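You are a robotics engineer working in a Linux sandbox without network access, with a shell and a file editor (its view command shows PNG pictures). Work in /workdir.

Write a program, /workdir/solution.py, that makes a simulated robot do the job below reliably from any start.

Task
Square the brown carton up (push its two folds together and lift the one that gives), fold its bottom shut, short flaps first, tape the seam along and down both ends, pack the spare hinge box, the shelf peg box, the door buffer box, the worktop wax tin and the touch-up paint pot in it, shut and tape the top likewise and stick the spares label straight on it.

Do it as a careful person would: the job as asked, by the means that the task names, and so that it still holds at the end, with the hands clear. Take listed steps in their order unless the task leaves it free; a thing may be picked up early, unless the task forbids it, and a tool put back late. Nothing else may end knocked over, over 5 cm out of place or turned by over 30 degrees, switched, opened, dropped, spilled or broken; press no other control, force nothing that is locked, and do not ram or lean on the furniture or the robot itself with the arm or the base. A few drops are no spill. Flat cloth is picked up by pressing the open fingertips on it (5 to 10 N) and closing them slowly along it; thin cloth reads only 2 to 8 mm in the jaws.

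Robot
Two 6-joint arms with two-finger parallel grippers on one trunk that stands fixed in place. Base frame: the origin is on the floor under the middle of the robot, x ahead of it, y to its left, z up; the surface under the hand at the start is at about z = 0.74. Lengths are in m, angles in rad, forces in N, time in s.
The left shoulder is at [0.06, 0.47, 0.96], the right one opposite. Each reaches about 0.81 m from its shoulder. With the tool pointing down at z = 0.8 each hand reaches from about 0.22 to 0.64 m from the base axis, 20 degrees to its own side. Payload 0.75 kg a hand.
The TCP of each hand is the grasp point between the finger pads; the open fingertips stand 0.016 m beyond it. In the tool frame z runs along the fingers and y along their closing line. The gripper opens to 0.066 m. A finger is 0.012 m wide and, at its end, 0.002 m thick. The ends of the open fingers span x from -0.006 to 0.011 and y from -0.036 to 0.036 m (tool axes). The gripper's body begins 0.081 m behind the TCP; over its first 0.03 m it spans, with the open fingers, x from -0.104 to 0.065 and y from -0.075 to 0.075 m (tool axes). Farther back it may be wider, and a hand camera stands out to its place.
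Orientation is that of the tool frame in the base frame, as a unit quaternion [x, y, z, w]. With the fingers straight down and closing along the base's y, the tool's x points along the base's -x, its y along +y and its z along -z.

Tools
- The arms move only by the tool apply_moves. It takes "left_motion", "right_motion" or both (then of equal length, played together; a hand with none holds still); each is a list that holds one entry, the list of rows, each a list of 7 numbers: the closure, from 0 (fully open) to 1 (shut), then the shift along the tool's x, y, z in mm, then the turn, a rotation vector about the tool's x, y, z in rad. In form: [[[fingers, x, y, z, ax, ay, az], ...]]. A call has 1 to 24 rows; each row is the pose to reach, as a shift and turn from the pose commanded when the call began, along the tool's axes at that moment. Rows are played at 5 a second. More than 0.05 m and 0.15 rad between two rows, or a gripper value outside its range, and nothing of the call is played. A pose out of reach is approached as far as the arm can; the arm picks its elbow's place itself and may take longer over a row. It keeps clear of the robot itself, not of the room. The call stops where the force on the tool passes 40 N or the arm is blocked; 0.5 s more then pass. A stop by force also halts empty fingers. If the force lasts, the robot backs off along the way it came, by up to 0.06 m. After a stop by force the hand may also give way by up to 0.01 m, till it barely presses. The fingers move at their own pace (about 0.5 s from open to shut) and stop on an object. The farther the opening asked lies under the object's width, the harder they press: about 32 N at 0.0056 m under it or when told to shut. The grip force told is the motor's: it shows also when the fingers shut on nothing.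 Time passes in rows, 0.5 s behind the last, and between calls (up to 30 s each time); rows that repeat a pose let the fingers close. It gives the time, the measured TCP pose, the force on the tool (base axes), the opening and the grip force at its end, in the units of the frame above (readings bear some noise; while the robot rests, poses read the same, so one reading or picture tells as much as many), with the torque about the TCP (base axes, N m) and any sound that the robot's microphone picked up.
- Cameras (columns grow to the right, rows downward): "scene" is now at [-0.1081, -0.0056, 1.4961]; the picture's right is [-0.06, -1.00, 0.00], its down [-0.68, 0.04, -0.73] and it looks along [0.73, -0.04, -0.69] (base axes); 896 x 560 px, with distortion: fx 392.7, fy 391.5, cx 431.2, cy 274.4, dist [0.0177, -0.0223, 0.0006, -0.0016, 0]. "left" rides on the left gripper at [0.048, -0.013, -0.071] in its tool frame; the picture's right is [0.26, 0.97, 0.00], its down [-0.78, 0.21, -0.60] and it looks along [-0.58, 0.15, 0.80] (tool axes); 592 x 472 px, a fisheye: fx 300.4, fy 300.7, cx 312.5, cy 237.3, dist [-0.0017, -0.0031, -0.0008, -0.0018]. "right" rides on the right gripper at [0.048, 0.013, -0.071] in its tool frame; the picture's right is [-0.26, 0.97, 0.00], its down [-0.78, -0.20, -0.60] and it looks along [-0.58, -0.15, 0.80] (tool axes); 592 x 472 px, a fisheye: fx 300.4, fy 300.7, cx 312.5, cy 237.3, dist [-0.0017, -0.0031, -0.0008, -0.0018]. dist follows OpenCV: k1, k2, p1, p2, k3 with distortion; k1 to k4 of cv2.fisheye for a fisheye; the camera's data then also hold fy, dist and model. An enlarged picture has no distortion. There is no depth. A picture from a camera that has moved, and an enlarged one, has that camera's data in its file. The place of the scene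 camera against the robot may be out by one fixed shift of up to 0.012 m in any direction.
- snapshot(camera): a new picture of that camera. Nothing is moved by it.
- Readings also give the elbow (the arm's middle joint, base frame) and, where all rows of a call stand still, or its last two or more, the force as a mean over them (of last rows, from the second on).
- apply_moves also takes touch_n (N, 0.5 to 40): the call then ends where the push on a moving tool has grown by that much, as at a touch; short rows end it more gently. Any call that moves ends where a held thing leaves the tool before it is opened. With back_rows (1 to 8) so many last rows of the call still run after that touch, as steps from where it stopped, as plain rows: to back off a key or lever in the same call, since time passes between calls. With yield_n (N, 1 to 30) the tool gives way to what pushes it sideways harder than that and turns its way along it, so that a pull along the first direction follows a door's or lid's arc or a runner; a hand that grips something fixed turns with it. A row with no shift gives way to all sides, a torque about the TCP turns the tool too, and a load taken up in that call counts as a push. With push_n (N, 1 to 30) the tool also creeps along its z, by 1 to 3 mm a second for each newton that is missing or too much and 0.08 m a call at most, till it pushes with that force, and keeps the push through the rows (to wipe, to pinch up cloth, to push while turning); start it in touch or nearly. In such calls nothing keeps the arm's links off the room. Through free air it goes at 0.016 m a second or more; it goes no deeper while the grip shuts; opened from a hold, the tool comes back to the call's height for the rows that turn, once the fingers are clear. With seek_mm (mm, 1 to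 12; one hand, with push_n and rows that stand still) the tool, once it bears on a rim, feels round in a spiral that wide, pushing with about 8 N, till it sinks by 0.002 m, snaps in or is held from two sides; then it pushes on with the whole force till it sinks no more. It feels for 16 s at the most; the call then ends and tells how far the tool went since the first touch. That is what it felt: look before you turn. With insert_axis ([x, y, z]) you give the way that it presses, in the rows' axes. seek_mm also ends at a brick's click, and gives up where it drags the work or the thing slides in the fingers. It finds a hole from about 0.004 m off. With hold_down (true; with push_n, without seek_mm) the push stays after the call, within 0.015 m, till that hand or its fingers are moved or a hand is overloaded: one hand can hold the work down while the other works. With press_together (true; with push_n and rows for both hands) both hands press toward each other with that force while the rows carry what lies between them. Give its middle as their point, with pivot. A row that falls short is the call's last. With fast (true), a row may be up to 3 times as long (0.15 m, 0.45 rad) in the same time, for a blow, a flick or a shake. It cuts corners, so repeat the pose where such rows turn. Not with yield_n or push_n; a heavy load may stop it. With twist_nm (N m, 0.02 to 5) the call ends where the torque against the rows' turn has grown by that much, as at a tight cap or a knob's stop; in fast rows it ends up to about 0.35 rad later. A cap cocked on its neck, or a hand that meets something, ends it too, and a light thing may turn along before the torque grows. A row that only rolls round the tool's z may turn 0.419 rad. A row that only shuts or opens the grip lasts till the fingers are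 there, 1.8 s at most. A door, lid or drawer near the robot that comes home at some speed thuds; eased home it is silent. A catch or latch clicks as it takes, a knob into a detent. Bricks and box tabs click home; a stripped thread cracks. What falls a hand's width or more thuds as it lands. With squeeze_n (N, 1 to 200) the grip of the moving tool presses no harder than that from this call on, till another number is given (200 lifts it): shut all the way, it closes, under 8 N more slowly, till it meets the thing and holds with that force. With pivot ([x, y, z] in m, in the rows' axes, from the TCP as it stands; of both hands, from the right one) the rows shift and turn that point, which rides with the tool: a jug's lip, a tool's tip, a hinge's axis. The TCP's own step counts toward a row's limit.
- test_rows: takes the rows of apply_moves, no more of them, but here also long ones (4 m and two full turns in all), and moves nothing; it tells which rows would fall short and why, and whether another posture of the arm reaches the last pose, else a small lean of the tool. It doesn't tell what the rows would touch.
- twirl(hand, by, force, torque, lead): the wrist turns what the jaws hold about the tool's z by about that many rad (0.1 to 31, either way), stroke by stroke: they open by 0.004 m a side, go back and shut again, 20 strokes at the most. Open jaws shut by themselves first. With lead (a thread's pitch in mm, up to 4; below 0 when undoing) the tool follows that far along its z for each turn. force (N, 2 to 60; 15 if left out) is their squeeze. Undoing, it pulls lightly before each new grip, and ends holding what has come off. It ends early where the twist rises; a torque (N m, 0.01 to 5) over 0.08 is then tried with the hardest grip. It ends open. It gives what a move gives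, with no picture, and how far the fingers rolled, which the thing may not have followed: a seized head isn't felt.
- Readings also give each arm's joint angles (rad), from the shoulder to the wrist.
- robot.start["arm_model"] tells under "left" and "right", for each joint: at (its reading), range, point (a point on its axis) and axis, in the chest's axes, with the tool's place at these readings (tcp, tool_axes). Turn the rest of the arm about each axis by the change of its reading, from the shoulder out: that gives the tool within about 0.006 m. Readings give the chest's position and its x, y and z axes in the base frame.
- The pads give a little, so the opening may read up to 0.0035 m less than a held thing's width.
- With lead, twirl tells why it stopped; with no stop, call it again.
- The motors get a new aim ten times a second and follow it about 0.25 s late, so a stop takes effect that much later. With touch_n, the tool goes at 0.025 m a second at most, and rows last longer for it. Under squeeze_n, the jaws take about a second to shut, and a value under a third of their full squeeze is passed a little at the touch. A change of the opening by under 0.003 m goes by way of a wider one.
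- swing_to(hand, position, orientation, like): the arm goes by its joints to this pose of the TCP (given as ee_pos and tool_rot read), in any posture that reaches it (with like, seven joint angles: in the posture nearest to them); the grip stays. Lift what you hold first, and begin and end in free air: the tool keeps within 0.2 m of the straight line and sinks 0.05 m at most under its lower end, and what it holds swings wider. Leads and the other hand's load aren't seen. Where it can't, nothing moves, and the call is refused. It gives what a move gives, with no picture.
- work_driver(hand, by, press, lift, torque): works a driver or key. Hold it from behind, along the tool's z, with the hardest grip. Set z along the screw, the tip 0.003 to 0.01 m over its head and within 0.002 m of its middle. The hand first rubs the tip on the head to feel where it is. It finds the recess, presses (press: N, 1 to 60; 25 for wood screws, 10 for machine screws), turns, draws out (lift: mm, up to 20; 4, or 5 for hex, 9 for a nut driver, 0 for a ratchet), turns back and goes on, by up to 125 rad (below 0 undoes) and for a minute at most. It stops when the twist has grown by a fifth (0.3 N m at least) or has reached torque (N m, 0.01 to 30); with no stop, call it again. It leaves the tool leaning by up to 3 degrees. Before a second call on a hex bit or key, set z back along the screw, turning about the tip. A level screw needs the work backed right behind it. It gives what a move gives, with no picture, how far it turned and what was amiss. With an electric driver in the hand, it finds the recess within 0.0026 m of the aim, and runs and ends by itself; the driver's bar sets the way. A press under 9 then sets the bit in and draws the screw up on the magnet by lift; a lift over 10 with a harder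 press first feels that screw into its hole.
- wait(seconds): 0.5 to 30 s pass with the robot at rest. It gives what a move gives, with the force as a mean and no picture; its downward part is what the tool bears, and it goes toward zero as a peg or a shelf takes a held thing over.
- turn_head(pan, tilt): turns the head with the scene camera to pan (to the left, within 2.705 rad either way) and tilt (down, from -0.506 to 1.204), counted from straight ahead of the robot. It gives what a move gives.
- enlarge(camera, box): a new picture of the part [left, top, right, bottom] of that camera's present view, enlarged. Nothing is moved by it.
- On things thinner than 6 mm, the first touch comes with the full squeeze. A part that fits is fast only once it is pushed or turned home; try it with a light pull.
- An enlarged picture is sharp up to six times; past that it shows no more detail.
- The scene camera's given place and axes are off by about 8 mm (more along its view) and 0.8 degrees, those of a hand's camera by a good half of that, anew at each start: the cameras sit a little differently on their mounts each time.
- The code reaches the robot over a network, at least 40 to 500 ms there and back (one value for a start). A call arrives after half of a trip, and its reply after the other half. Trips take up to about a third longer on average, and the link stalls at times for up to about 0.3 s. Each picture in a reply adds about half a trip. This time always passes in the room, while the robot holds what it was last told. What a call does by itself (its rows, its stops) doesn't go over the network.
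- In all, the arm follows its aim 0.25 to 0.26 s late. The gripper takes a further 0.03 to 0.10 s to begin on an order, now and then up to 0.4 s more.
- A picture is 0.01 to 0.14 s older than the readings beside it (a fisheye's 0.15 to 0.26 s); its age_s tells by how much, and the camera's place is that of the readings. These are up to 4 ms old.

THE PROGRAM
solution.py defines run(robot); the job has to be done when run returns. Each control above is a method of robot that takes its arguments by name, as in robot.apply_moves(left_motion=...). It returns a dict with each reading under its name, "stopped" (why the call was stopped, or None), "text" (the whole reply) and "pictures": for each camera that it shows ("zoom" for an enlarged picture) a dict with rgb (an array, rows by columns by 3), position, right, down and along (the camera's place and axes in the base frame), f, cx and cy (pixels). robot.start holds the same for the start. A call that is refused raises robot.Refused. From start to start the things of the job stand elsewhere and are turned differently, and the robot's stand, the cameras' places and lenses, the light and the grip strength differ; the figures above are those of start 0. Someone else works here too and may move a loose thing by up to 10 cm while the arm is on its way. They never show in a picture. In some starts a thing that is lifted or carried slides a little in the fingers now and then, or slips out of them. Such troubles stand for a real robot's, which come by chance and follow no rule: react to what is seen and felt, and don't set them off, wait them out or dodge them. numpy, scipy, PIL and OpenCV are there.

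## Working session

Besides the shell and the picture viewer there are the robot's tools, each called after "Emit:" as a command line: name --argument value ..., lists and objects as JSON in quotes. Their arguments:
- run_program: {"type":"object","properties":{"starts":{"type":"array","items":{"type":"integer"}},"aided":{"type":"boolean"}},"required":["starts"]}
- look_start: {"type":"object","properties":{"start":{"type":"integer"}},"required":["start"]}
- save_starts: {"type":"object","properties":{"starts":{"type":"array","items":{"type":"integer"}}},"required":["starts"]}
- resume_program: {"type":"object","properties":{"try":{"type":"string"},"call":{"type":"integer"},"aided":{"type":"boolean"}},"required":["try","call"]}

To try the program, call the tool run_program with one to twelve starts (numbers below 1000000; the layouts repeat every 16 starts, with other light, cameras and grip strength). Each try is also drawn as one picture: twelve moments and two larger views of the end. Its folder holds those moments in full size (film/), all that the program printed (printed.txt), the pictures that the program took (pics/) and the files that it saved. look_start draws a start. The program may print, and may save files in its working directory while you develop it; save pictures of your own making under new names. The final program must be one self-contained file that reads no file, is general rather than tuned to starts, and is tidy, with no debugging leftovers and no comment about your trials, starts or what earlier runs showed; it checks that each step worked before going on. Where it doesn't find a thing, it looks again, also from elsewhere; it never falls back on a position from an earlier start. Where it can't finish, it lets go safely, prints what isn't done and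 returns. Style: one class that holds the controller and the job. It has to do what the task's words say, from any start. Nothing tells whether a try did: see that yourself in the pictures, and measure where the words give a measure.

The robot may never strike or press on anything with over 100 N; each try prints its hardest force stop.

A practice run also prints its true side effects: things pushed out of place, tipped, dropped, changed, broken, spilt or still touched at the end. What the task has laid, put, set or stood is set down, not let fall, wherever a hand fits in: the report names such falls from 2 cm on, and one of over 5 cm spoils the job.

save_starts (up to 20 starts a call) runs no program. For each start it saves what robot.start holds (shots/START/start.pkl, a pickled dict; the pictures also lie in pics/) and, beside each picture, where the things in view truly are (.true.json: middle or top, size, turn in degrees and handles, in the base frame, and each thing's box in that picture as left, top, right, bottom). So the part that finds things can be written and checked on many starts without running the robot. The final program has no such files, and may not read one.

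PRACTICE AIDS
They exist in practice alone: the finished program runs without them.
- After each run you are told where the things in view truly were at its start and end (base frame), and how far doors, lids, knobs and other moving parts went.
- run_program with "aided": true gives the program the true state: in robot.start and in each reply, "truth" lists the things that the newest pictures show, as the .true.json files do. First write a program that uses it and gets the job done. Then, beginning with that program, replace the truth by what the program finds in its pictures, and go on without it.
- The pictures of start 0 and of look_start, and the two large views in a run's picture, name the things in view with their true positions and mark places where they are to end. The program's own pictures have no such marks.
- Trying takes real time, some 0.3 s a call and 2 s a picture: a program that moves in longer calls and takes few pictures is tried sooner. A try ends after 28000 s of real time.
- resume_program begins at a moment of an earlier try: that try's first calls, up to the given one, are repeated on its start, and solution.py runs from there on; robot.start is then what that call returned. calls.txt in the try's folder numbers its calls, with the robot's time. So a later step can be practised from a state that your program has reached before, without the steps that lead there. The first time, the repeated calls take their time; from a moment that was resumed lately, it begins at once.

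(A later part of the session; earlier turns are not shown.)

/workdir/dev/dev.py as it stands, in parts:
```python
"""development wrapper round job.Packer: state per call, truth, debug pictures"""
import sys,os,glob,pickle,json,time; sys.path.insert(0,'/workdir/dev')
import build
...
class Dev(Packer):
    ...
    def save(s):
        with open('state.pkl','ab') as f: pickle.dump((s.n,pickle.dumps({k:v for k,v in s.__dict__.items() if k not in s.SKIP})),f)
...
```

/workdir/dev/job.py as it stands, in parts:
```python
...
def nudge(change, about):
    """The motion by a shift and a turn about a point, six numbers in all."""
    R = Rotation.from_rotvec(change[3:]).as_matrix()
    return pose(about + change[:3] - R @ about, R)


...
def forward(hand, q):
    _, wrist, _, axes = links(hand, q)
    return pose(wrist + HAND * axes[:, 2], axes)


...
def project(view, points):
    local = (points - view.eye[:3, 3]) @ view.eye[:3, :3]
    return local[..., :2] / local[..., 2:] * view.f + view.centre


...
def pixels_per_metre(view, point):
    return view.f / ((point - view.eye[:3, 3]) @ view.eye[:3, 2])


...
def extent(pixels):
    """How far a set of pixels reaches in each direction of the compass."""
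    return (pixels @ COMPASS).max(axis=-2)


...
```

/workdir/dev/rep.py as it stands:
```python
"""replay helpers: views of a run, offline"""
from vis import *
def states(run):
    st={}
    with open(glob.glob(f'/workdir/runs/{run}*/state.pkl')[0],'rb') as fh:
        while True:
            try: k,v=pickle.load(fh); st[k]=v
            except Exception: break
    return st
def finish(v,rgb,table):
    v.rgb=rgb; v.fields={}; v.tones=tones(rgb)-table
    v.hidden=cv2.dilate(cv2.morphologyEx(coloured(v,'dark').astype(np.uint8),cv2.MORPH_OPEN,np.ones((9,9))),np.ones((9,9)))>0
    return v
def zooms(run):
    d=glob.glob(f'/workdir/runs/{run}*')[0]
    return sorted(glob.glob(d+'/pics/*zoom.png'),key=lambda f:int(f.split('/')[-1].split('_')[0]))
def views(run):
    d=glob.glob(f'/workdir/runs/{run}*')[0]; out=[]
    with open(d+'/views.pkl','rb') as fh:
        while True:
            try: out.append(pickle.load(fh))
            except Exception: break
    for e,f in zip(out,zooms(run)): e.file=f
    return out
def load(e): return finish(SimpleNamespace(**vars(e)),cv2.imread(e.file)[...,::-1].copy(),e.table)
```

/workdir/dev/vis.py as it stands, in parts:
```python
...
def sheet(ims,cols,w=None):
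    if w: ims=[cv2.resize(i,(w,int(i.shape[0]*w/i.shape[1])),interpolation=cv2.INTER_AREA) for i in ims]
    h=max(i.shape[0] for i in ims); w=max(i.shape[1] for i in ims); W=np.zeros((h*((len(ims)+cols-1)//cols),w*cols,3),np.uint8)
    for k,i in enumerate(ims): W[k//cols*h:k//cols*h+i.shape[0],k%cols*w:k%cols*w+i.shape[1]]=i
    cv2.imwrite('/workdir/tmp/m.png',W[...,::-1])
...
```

```bash
cd /workdir; cat > /tmp/b.py <<'E'
import sys; sys.path.insert(0,'/workdir/dev')
from rep import *
ims=[]
for run in sys.argv[1:]:
    marks,touch,goods=pickle.load(open(f'/workdir/tmp/cal_{run}.pkl','rb'))
    def arm(x,k,q): return forward(HANDS[k],q+x[6*k:6*k+6])
    def cam(x,e): return SimpleNamespace(eye=nudge(x[12:18],WORK)@e.eye,f=e.f,centre=e.centre)
    def parts(x):
        m=np.array([(project(cam(x,e),put(arm(x,k,q),p+[0.0012,0,-0.0007]))-uv)/pixels_per_metre(e,e.middle)*1000 for k,q,e,p,uv in marks])
        t=np.array([(put(arm(x,k,q),FINGER[:4])[:,2].min()-0.74)*1000 for k,q in touch]); g=[]
        for e,P,ex,sc,n in goods:
            d=(extent(project(cam(x,e),P))-ex)/sc*1000; g.append(-d@COMPASS.T/24)
        return m,t,np.array(g)
    pr=np.r_[np.full(12,0.03),np.full(3,0.01),np.full(3,0.012)]
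    r=least_squares(lambda x:np.r_[np.concatenate([p.ravel() for p in parts(x)])/0.7,x/pr],np.zeros(18),x_scale=pr,loss='cauchy'); m,t,g=parts(r.x); np.save(f'/workdir/tmp/x_{run}.npy',r.x)
    o=np.argsort(-np.linalg.norm(m,axis=1))
    for i in list(o[:12])+list(o[30:34]):
        k,q,e,p,uv=marks[i]; v=load(e); im=v.rgb.copy(); sh=(FINGER+e.gap[HANDS[k]]/2*Y)*[1,np.sign(p[1]),1]
        c=project(cam(r.x,e),put(arm(r.x,k,q),sh)); cv2.polylines(im,[cv2.convexHull((c*16).astype(np.int32))],True,(255,255,0),1,cv2.LINE_AA,4); cv2.circle(im,tuple(uv.astype(int)),3,(0,255,0),-1)
        ims.append(cv2.getRectSubPix(im,(200,200),c[:4].mean(0).tolist()))
sheet(ims,8)
E
python3 /tmp/b.py 071_start3 070_start13
```

```text
(no output)
```

View /workdir/tmp/m.png

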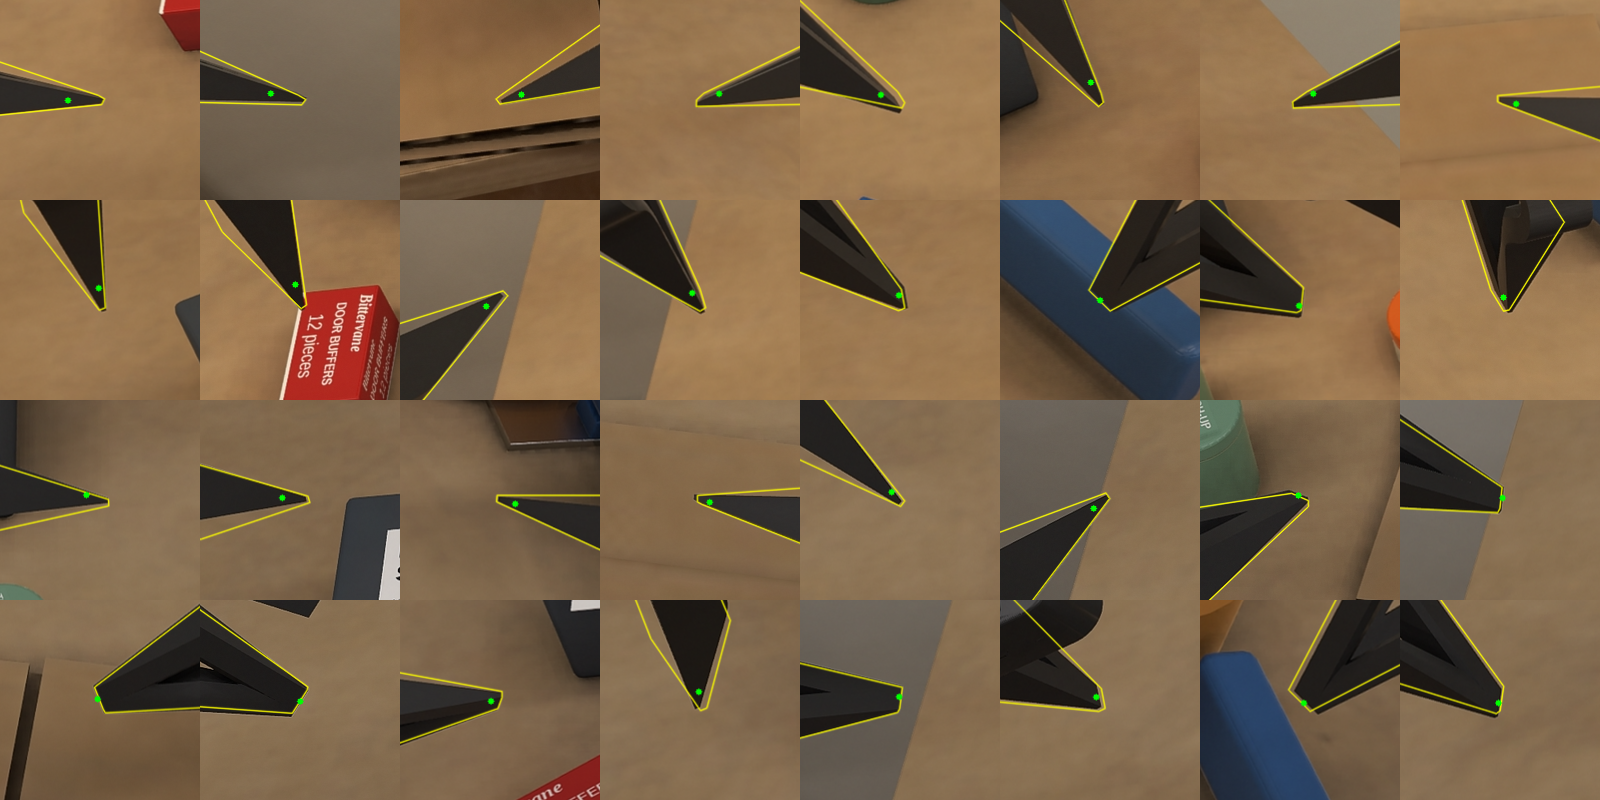

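```bash
cd /workdir; ls; wc -l src/*.py dev/*.py; cat src/00_head.py src/10_geom.py
```

```text
dev
pics
runs
shots
solution.py
src
start0
tmp
    64 src/00_head.py
   197 src/10_geom.py
   226 src/20_vision.py
   205 src/30_motion.py
    65 src/40_eyes.py
   168 dev/base.py
     8 dev/box.py
     4 dev/build.py
    38 dev/cal0.py
    16 dev/col.py
   136 dev/ctl.py
    73 dev/dev.py
    41 dev/dry.py
    19 dev/gun.py
   757 dev/job.py
    47 dev/kin.py
    23 dev/lag.py
    35 dev/lag2.py
    26 dev/layouts.py
    21 dev/mont.py
    13 dev/rect.py
    25 dev/rep.py
    11 dev/scan1.py
    17 dev/scan2.py
    21 dev/scan3.py
     7 dev/scan4.py
   133 dev/steps.py
    26 dev/tips.py
    19 dev/tips2.py
    23 dev/vis.py
  2464 total
"""Squares, shuts, tapes, packs and labels a folding carton with two arms."""
import re
from itertools import product
from types import SimpleNamespace

import cv2
import numpy as np
from scipy import ndimage
from scipy.optimize import least_squares
from scipy.spatial.transform import Rotation

X, Y, Z = np.eye(3)
HANDS = ("left", "right")
rad = np.radians

# The arms: shoulders, links, joint ranges, and how far each joint trails its aim.
SHOULDER = {"left": np.array([0.06, 0.47, 0.96]), "right": np.array([0.06, -0.47, 0.96])}
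UPPER, CRANK, FORE, HAND = np.hypot(0.3, 0.06), np.arctan2(0.06, 0.3), 0.3, 0.2
Q_MIN = np.array([-3.054, -1.815, 0.035, -3.054, -1.832, -3.054])
Q_MAX = np.array([3.054, 1.221, 3.106, 3.054, 2.199, 3.054])
FRICTION = np.array([0.005, 0.0098, 0.0088, 0.0036, 0.0032, 0.006])
GIVE = np.array([0.003, 0.003, 0.0065, 0.011, 0.012, 0.04])
FLANGE = np.array([[0.0, 0, 1], [0, 1, 0], [-1, 0, 0]])
TIP, JAW, TABLE = 0.016, 0.066, 0.74
FINGER = np.array([(x, y, TIP) for x in (-0.002, 0.007) for y in (0, 0.002)]
                  + [(-0.015, 0, -0.03), (0.011, 0, -0.03), (-0.02, 0.022, -0.03), (0.015, 0.022, -0.03)])
WORK = np.array([0.41, -0.145, TABLE])
PARKS = {"left": [0.3, 0.5, 1.08], "right": [0.26, -0.66, 1.1]}

# Poses in which the fingertips are shown to the camera: x, y, then dip, heading and roll in degrees.
SHOWS = {
    "left": [(0.32, 0.33, 90, 0, 0), (0.48, 0.3, 70, 0, 0), (0.4, 0.2, 90, 0, 80), (0.48, 0.12, 80, -20, 0),
             (0.33, 0.03, 80, -50, -40), (0.5, 0.1, 30, -10, 90), (0.42, -0.02, 55, -90, 0), (0.42, -0.12, 20, -80, 180),
             (0.42, -0.1, 20, -80, 0), (0.42, -0.15, 35, -45, 0), (0.33, -0.08, 55, -30, 0)],
    "right": [(0.32, -0.5, 90, 0, 0), (0.5, -0.55, 35, 10, 0), (0.45, -0.35, 90, 0, -80), (0.42, -0.38, 32, 90, 90),
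              (0.42, -0.28, 20, 95, 180), (0.42, -0.28, 20, 95, 0), (0.46, -0.2, 50, 110, 0), (0.34, -0.25, 60, 45, 0),
              (0.48, -0.1, 70, 45, 0), (0.35, 0.0, 85, 20, 0), (0.42, -0.2, 90, 15, 0)],
}

# The carton: half its inner length and width, and the hinges of its short and long flaps from its middle.
LENGTH, WIDTH, HINGE, FLAP, BOARD = 0.12, 0.085, (0.047, 0.0505), 0.085, 0.0037
INVERTED, UPRIGHT = TABLE + HINGE[1] + FLAP, TABLE + HINGE[1] + BOARD

# Colours, by log(red / green), log(blue / green) and log(green), each less that of the table.
COLOURS = {
    "blue": lambda u, v, w: (u < -0.45) & (v > 0.55),
    "yellow": lambda u, v, w: (u < 0.13) & (v < -0.45),
    "red": lambda u, v, w: (u > 0.55) & (v > -0.12),
    "orange": lambda u, v, w: (u > 0.3) & (v < -0.4 * u) & (v > -1.75 * u),
    "green": lambda u, v, w: (u < -0.2) & (v < -0.65 * u) & (v < 0.25),
    "tape": lambda u, v, w: (v < -0.28) & (u > -0.2 * v) & (v < -1.6 * u),
    "white": lambda u, v, w: (w > 0.1) & (v > 0.15) & (u > -0.33) & (u < 0),
    "dark": lambda u, v, w: (w < -0.5) & (v > 0.13) & (u < -0.03) & (u > -0.42),
}
COMPASS = np.array([np.cos(rad(np.arange(0, 360, 7.5))), np.sin(rad(np.arange(0, 360, 7.5)))])

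# The goods: colour, size and whether they are round.
GOODS = {
    "spare hinge box": ("blue", np.array([0.078, 0.050, 0.034]), False),
    "shelf peg box": ("yellow", np.array([0.058, 0.040, 0.026]), False),
    "door buffer box": ("red", np.array([0.070, 0.036, 0.030]), False),
    "worktop wax tin": ("orange", np.array([0.052, 0.052, 0.027]), True),
    "touch-up paint pot": ("green", np.array([0.042, 0.042, 0.050]), True),
}

class Trouble(Exception):
    """A step did not work."""


class Slip(Trouble):
    """What a hand held has left it."""


# ---- poses (4 x 4 matrices) ----

def unit(v):
    return np.asarray(v, float) / np.linalg.norm(v)


def heading(yaw):
    return np.array([np.cos(yaw), np.sin(yaw), 0.0])


def wrap(angle, period=2 * np.pi):
    return (angle + period / 2) % period - period / 2


def pose(place, axes=np.eye(3)):
    T = np.eye(4)
    T[:3, :3], T[:3, 3] = axes, place
    return T


def flat(place, yaw):
    return pose(place, Rotation.from_rotvec(yaw * Z).as_matrix())


def yaw_of(T):
    return np.arctan2(T[1, 0], T[0, 0])


def tool(place, fingers, closing):
    """The tool with its TCP at place, from the way the fingers point and close."""
    z = unit(fingers)
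    y = unit(closing - z * (closing @ z))
    return pose(place, np.column_stack([np.cross(y, z), y, z]))


def tip(place, fingers, closing, side=0.0):
    """Likewise with the fingertips at place, or the one that stands side off the middle."""
    return along(tool(place, fingers, closing), [0, side, -TIP])


def dipped(level, dip):
    """A level direction, dipped by so many degrees."""
    return np.cos(rad(dip)) * level - np.sin(rad(dip)) * Z


def shift(T, by):
    return pose(T[:3, 3] + by, T[:3, :3])


def along(T, by):
    return shift(T, T[:3, :3] @ np.asarray(by, float))


def turned(T, axis, angle, about):
    R = Rotation.from_rotvec(axis * angle).as_matrix()
    return pose(about + R @ (T[:3, 3] - about), R @ T[:3, :3])


def nudge(change, about):
    """The motion by a shift and a turn about a point, six numbers in all."""
    R = Rotation.from_rotvec(change[3:]).as_matrix()
    return pose(about + change[:3] - R @ about, R)


def put(T, points):
    return np.asarray(points, float) @ T[:3, :3].T + T[:3, 3]


def inverse(T):
    return np.linalg.inv(T)


def turn_between(A, B):
    return Rotation.from_matrix(B[:3, :3] @ A[:3, :3].T).as_rotvec()


def between(A, B, t):
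    R = Rotation.from_rotvec(turn_between(A, B) * t).as_matrix()
    return pose(A[:3, 3] * (1 - t) + B[:3, 3] * t, R @ A[:3, :3])


def steps(A, B, step, turn):
    far = np.linalg.norm(A[:3, 3] - B[:3, 3]) / step
    return max(1, int(np.ceil(max(far, np.linalg.norm(turn_between(A, B)) / turn) - 1e-6)))


def box_distance(T, half, points):
    out = np.abs((points - T[:3, 3]) @ T[:3, :3]) - half
    return np.linalg.norm(np.maximum(out, 0), axis=-1) + np.minimum(out.max(axis=-1), 0)


# ---- arm kinematics ----

def links(hand, q):
    """Elbow, wrist, forearm axes and tool axes for one or many sets of joint angles."""
    q = np.asarray(q)
    upper = Rotation.from_euler("ZY", q[..., :2]).as_matrix()
    fore = Rotation.from_euler("ZY", np.stack([q[..., 0], q[..., 1] + q[..., 2] - np.pi / 2], -1)).as_matrix()
    elbow = SHOULDER[hand] + upper @ [0.06, 0, 0.3]
    axes = fore @ Rotation.from_euler("XYX", q[..., 3:]).as_matrix() @ FLANGE
    return elbow, elbow + FORE * fore[..., 0], fore, axes


def forward(hand, q):
    _, wrist, _, axes = links(hand, q)
    return pose(wrist + HAND * axes[:, 2], axes)


def postures(hand, T):
    """The two sets of joint angles that give a tool pose; none if it is too far."""
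    w = T[:3, 3] - HAND * T[:3, 2] - SHOULDER[hand]
    d = np.linalg.norm(w)
    if not 0.05 < d < UPPER + FORE - 1e-4:
        return []
    q0 = np.arctan2(w[1], w[0])
    q1 = np.arccos(w[2] / d) - np.arccos((UPPER ** 2 + d * d - FORE ** 2) / (2 * UPPER * d)) - CRANK
    q2 = np.pi - np.arccos((UPPER ** 2 + FORE ** 2 - d * d) / (2 * UPPER * FORE)) + CRANK
    c0, s0, c, s = np.cos(q0), np.sin(q0), np.sin(q1 + q2), -np.cos(q1 + q2)
    M = np.array([[c0 * c, s0 * c, -s], [-s0, c0, 0], [c0 * s, s0 * s, c]]) @ T[:3, :3] @ FLANGE.T
    bend = np.arccos(np.clip(M[0, 0], -1, 1))
    return [np.array([q0, q1, q2, np.arctan2(k * M[1, 0], -k * M[2, 0]), k * bend,
                      np.arctan2(k * M[0, 1], k * M[0, 2])]) for k in (1, -1)]


def nearest_posture(hand, T, q):
    return min(postures(hand, T), key=lambda p: np.abs(p - q).sum(), default=None)


def leeway(q):
    """How far a posture is from the joints' ends and from the stretched arm, in rad."""
    return min((q - Q_MIN).min(), (Q_MAX - q).min(), q[2] - CRANK - 0.2)


def follow(hand, path, q):
    """The postures along a path of poses, from q on, and their least leeway."""
    track, least = [q], leeway(q)
    for A, B in zip(path, path[1:]):
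        n = steps(A, B, 0.04, 0.15)
        for i in range(1, n + 1):
            q = nearest_posture(hand, between(A, B, i / n) if i < n else B, track[-1])
            if q is None:
                return -9.0, np.array(track)
            least = min(least, leeway(q), 0.9 - np.abs(q - track[-1]).max())
            track.append(q)
    return least, np.array(track)


def best_track(hand, path):
    tracks = [follow(hand, path, q) for q in postures(hand, path[0])]
    return max(tracks, key=lambda t: t[0], default=(-9.0, None))


def levers(hand, q, point):
    """Rows that turn a force at point into the torque on each joint."""
    elbow, wrist, fore, axes = links(hand, q)
    pitch = fore[:, 1] * np.cos(q[3]) + fore[:, 2] * np.sin(q[3])
    pivots = np.array([SHOULDER[hand], SHOULDER[hand], elbow, wrist, wrist, wrist])
    return np.cross([Z, fore[:, 1], fore[:, 1], fore[:, 0], pitch, axes[:, 2]], point - pivots)


def sag(hand, q):
    """How far the arm's own weight bends each joint."""
    elbow, wrist, _, axes = links(hand, q)
    out = heading(q[0])
    e, w = (elbow - SHOULDER[hand]) @ out, (wrist - SHOULDER[hand]) @ out
    p = w + HAND * axes[:, 2] @ out
    lift = levers(hand, q, wrist + HAND * axes[:, 2])[:, 2]
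    return np.array([0, 0.0195 * w + 0.022 * e + 0.0136 * p, 0.021 * (w - e) + 0.008 * (p - e),
                     -0.044 * lift[3], -0.025 * lift[4], 0])


def hand_balls(closure):
    """The gripper as balls (x, y, z, radius) in the tool frame."""
    g = JAW / 2 * (1 - closure)
    pairs = [(0.002, g + 0.002, 0.009, 0.007), (0.002, g + 0.007, -0.012, 0.012), (0, g + 0.012, -0.035, 0.018),
             (0, g + 0.014, -0.062, 0.024), (0, 0.047, -0.108, 0.031)]
    middle = [(0, 0, -0.11, 0.036), (0.05, 0, -0.08, 0.017), (-0.05, 0, -0.125, 0.022), (-0.083, 0, -0.108, 0.03),
              (0, 0, -0.155, 0.036), (0, 0, -HAND, 0.042)]
    return np.array([(x, k * y, z, r) for x, y, z, r in pairs for k in (1, -1)] + middle)


def arm_balls(hand, q, balls):
    """Middles and radii of the arm's balls for many postures, given those that ride with the tool."""
    elbow, wrist, _, axes = links(hand, q)
    riding = wrist[:, None] + (balls[:, :3] + HAND * Z) @ axes.transpose(0, 2, 1)
    fore = elbow[:, None] + np.array([0, 0.2, 0.4, 0.6, 0.8])[:, None] * (wrist - elbow)[:, None]
    return np.concatenate([riding, fore], axis=1), np.r_[balls[:, 3], 0.055, 0.045, 0.04, 0.04, 0.04]
```

```bash
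cd /workdir; cat src/20_vision.py
```

```text
# ---- pictures ----

def view_of(picture):
    eye = pose(picture["position"], np.transpose([picture["right"], picture["down"], picture["along"]]))
    return SimpleNamespace(eye=eye, f=picture["f"], centre=np.array([picture["cx"], picture["cy"]]),
                           size=np.array(picture["rgb"].shape[1::-1]))


def project(view, points):
    local = (points - view.eye[:3, 3]) @ view.eye[:3, :3]
    return local[..., :2] / local[..., 2:] * view.f + view.centre


def sight(view, pixels, z):
    """Where the rays through pixels meet the level plane at z."""
    plane = (np.asarray(pixels, float) - view.centre) / view.f
    rays = np.concatenate([plane, np.ones_like(plane[..., :1])], axis=-1) @ view.eye[:3, :3].T
    return view.eye[:3, 3] + rays * (z - view.eye[2, 3]) / rays[..., 2:]


def pixels_per_metre(view, point):
    return view.f / ((point - view.eye[:3, 3]) @ view.eye[:3, 2])


def sample(image, pixels):
    """The values of an image at pixels; zero outside it."""
    cols, rows = np.moveaxis(np.round(pixels).astype(int), -1, 0)
    inside = (cols >= 0) & (rows >= 0) & (cols < image.shape[1]) & (rows < image.shape[0])
    values = image[rows * inside, cols * inside]
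    return values * (inside if image.ndim == 2 else inside[..., None])


def tones(rgb):
    """Logarithms of red over green, of blue over green and of green."""
    light = np.log(cv2.GaussianBlur(rgb.astype(np.float32), (0, 0), 1.0) + 6)
    return np.dstack([light[..., 0] - light[..., 1], light[..., 2] - light[..., 1], light[..., 1]])


def coloured(view, colour):
    """The pixels of a colour, told by their tone against that of the table."""
    return COLOURS[colour](*np.moveaxis(view.tones, -1, 0))


def blobs(mask, join, least):
    """The pixels of each patch of a mask with more than least of them, largest first; join bridges print."""
    mask = cv2.morphologyEx(mask.astype(np.uint8), cv2.MORPH_OPEN, np.ones((2, 2), np.uint8), anchor=(1, 1))
    size = int(join) + 1
    _, labels = cv2.connectedComponents(cv2.dilate(mask, np.ones((size, size), np.uint8)))
    counts = np.bincount(labels[mask > 0], minlength=1)
    return [np.argwhere((labels == k) & (mask > 0))[:, ::-1] - 0.5 for k in np.argsort(-counts) if counts[k] > least]


def extent(pixels):
    """How far a set of pixels reaches in each direction of the compass."""
    return (pixels @ COMPASS).max(axis=-2)


def block(size):
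    return np.array(list(product((-0.5, 0.5), repeat=3))) * size


def drum(diameter, height, count=36):
    rim = np.array([heading(a) for a in np.linspace(0, 2 * np.pi, count, endpoint=False)]) * diameter / 2
    return np.vstack([rim - height / 2 * Z, rim + height / 2 * Z])


def fit_outline(view, pixels, corners, z, yaws):
    """The place on the level at z where a convex solid has the outline of pixels, and the misfit in metres."""
    middle = sight(view, pixels.mean(axis=0), z)
    wanted, scale = extent(pixels) + 0.5, pixels_per_metre(view, middle)

    def misses(x):
        return (extent(project(view, put(flat([*x[:2], z], x[2]), corners))) - wanted) / scale

    best = min((least_squares(misses, [*middle[:2], yaw], loss="cauchy", f_scale=0.001, x_scale=[1, 1, 30])
                for yaw in yaws), key=lambda fit: fit.cost)
    return flat([*best.x[:2], z], best.x[2]), np.abs(best.fun).mean()


def edge_field(view, blur):
    """Nearness to an edge, faint or strong, as harmonics of the edge's direction."""
    if not view.fields:
        light = np.log(cv2.GaussianBlur(view.rgb.astype(np.float32), (0, 0), 1.1) + 10)
        slope = cv2.Sobel(light, -1, 1, 0) + 1j * cv2.Sobel(light, -1, 0, 1)
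        twice = (slope ** 2).sum(axis=-1).astype(np.complex64)
        power = np.abs(twice) + 1e-9
        twice /= power
        weight = power / (cv2.dilate(power, np.ones((5, 5))) + 12 * np.median(power)) * ~view.hidden
        view.fields[0] = np.dstack([twice.real, twice.imag, (twice ** 2).real, (twice ** 2).imag]) * weight[..., None]
    if blur not in view.fields:
        view.fields[blur] = cv2.GaussianBlur(view.fields[0], (0, 0), blur)
    return view.fields[blur]


def edge_support(view, lines, blur=1.0):
    """For short lines in the room (..., 2, 3), how well each lies on an edge of the picture: about 0 to 1."""
    ends = project(view, lines)
    across = (ends[..., 1, :] - ends[..., 0, :]) @ [1j, -1]
    twice = (across / (np.abs(across) + 1e-9)) ** 2
    field = sample(edge_field(view, blur), ends.mean(axis=-2))
    return (field[..., 0] * twice.real + field[..., 1] * twice.imag
            + field[..., 2] * (twice ** 2).real + field[..., 3] * (twice ** 2).imag) * 0.6


def fit_edges(view, model, start, spread, tries=1500):
    """The parameters, within spread of start, that lay the lines of model best on the picture's edges.

    model turns rows of parameters into lines; many guesses are bred against ever sharper edges.
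    """
    rng, start, spread = np.random.default_rng(1), np.asarray(start, float), np.asarray(spread, float)
    ends = project(view, model(np.vstack([start, start + 0.01 * np.diag(spread)])))
    across = (ends[0, :, 1] - ends[0, :, 0]) @ [[0, 1], [-1, 0]]
    moves = ((ends[1:] - ends[0]).mean(axis=2) * across).sum(axis=-1) / (np.linalg.norm(across, axis=-1) + 1e-9) * 100
    stiffness = moves @ moves.T / moves.shape[1]
    guesses = np.vstack([np.zeros_like(start), rng.uniform(-1, 1, (tries, len(start)))])
    widest = np.sqrt(np.linalg.eigvalsh(stiffness).max())
    for blur in (b for b in (11, 8, 8, 5.6, 5.6, 4, 4, 2.8, 2.8, 2, 2, 1.4, 1.4, 1, 1, 1, 1) if b < max(widest / 4, 3)):
        scores = np.concatenate([edge_support(view, model(start + spread * part), blur).mean(axis=1)
                                 for part in np.array_split(guesses, len(guesses) // 500 + 1)])
        best = guesses[np.argsort(-scores)[:max(8, len(guesses) // 30)]]
        shape = np.linalg.cholesky(np.linalg.inv(stiffness / blur ** 2 + 9 * np.eye(len(start))))
        strides = rng.normal(size=(len(best), 20, len(start))) * rng.uniform(0.1, 1, (len(best), 20, 1))
        guesses = np.vstack([best, np.clip(best[:, None] + strides @ shape.T, -1, 1).reshape(-1, len(start))])
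    return start + spread * best[0], scores.max()


def dashes(edges, length=0.012):
    """Edges cut into short lines."""
    cuts = [np.linspace(a, b, int(np.linalg.norm(np.subtract(b, a)) / length) + 2) for a, b in edges]
    return np.concatenate([np.stack([c[:-1], c[1:]], axis=1) for c in cuts])


def rims(faces):
    return dashes([edge for face in faces for edge in zip(face, np.roll(face, 1, axis=0))])


def unhidden(view, points, faces):
    """Which points the camera sees past some parallelograms."""
    eye = view.eye[:3, 3]
    frames = np.stack([faces[:, 1] - faces[:, 0], faces[:, 3] - faces[:, 0], faces[:, 0] - eye], axis=-1)
    u, v, depth = np.einsum("fij,pj->ifp", np.linalg.pinv(frames), points - eye)
    return ~((depth > 1.002) & (u > 0) & (u < depth) & (v > 0) & (v < depth)).any(axis=0)


def finger_marks(view, T, gap):
    """The fingertips that show as dark wedges near where they should: their places on the tool and in the picture."""
    dark = (np.clip((-view.tones[..., 2] - 0.35) / 0.4, 0, 1) * (np.abs(view.tones[..., 0] + 0.12) < 0.33))
    scale = pixels_per_metre(view, T[:3, 3])
    reach, slack, fingers = int(0.035 * scale), int(0.005 * scale), []
    for side in (1, -1):
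        shape = (FINGER + gap / 2 * Y) * [1, side, 1]
        corners = project(view, put(T, shape))
        end = corners[:4].mean(axis=0)
        r = int(min(0.02 * scale, 0.6 * np.linalg.norm(corners[4:].mean(axis=0) - end)))
        wedge, disc = np.zeros((2, 2 * r + 1, 2 * r + 1), np.uint8)
        cv2.fillConvexPoly(wedge, cv2.convexHull(((corners - end + r) * 16).astype(np.int32)), 1, shift=4)
        weight = (cv2.circle(disc, (r, r), r, 1, -1) * cv2.dilate(wedge, np.ones((21, 21)))).astype(np.float32)
        patch = cv2.getRectSubPix(dark.astype(np.float32), (2 * (r + reach) + 1,) * 2, end.tolist())
        misfit = 1 + cv2.matchTemplate(patch, weight * (1 - 2 * wedge.astype(np.float32)), cv2.TM_CCORR) / (weight * wedge).sum()
        fingers.append((shape[:4].mean(axis=0), end, misfit))
    both = sum(np.minimum(ndimage.minimum_filter(misfit, slack), 0.35) + 0.01 * misfit for _, _, misfit in fingers)
    near = np.zeros(both.shape, bool)
    near[np.unravel_index(both.argmin(), both.shape)] = True
    near = ndimage.maximum_filter(near, 2 * slack)
    return [(point, end + ndimage.minimum_position(misfit, near)[::-1] - reach)
            for point, end, misfit in fingers if misfit[near].min() < 0.2]


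# ---- the carton ----

def carton_faces(upper, lower):
    """The outer and inner faces of the walls, then of the upper and the lower flaps, each far, left, near, right.

    A corner is (a, b, height), and lies in the plan at the complex place a + b exp(i angle between the walls).
    """
    faces = []
    for end, bends in ((0, [0] * 4), (1, upper), (-1, lower)):
        for side, bend in enumerate(bends):
            long, way = side % 2, 1 if side < 2 else -1
            run, out = np.array([[1, 0, 0], [1j * way, 0, 0]] if long else [[0, 1, 0], [0, -1j * way, 0]])
            middle = way * (WIDTH * Y if long else LENGTH * X)
            run = run * ((LENGTH if long else WIDTH) - 0.003 * abs(end))
            if end:
                root = middle + end * HINGE[long] * Z
                rise = FLAP * (end * np.cos(bend) * Z - np.sin(bend) * out)
                out = np.cos(bend) * out + end * np.sin(bend) * Z
            else:
                root, rise = middle - HINGE[long] * Z, 2 * HINGE[long] * Z
            face = np.array([root - run, root + run, root + run + rise, root - run + rise])
            faces += [face + BOARD * out, face]
    return np.array(faces)


def carton_points(points, rows, height):
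    """Model points in the room for each row (x, y, yaw, angle); with no height of its middle, the carton lies."""
    x, y, yaw, angle = np.reshape(np.transpose(rows), (4, -1) + (1,) * (points.ndim - 1))
    plan, z = points[..., 0] + points[..., 1] * np.exp(1j * angle), points[..., 2].real
    if height is None:
        plan = plan + WIDTH * np.exp(1j * angle)
        plan, z, height = plan.real + 1j * z, plan.imag, TABLE + BOARD
    plan = plan * np.exp(1j * yaw)
    return np.stack(np.broadcast_arrays(plan.real + x, plan.imag + y, z + height), axis=-1)


def carton_lines(view, faces, row, height, only=slice(None)):
    """The edges of the faces, or only of some, that the camera can see."""
    lines, solid = rims(faces[only]), carton_points(faces, [row], height)[0]
    return lines[unhidden(view, carton_points(lines, [row], height)[0].mean(axis=1), solid)]


def fit_carton(view, faces, row, height, spread):
    """Where the carton is, within spread of row, and how well its edges that no arm hides fit there."""
    tries = int(np.clip(np.prod(1 + np.array(spread) / [0.008, 0.008, 0.06, 0.12]) * 2, 600, 20000))
    for stride, spread, tries in ((4, spread, tries), (1, np.minimum(spread, [0.005, 0.005, 0.04, 0.06]), 300)):
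        lines = carton_lines(view, faces, row, height)[::stride]
        row, _ = fit_edges(view, lambda rows: carton_points(lines, rows, height), row, spread, tries)
    return row, edge_fit(view, carton_points(lines, [row], height)[0])


def edge_fit(view, lines, least=30):
    """The mean support of the lines that no arm hides; few lines count for less."""
    free = sample(~view.hidden, project(view, lines.mean(axis=1)))
    return edge_support(view, lines[free]).sum() / max(free.sum(), least)
```

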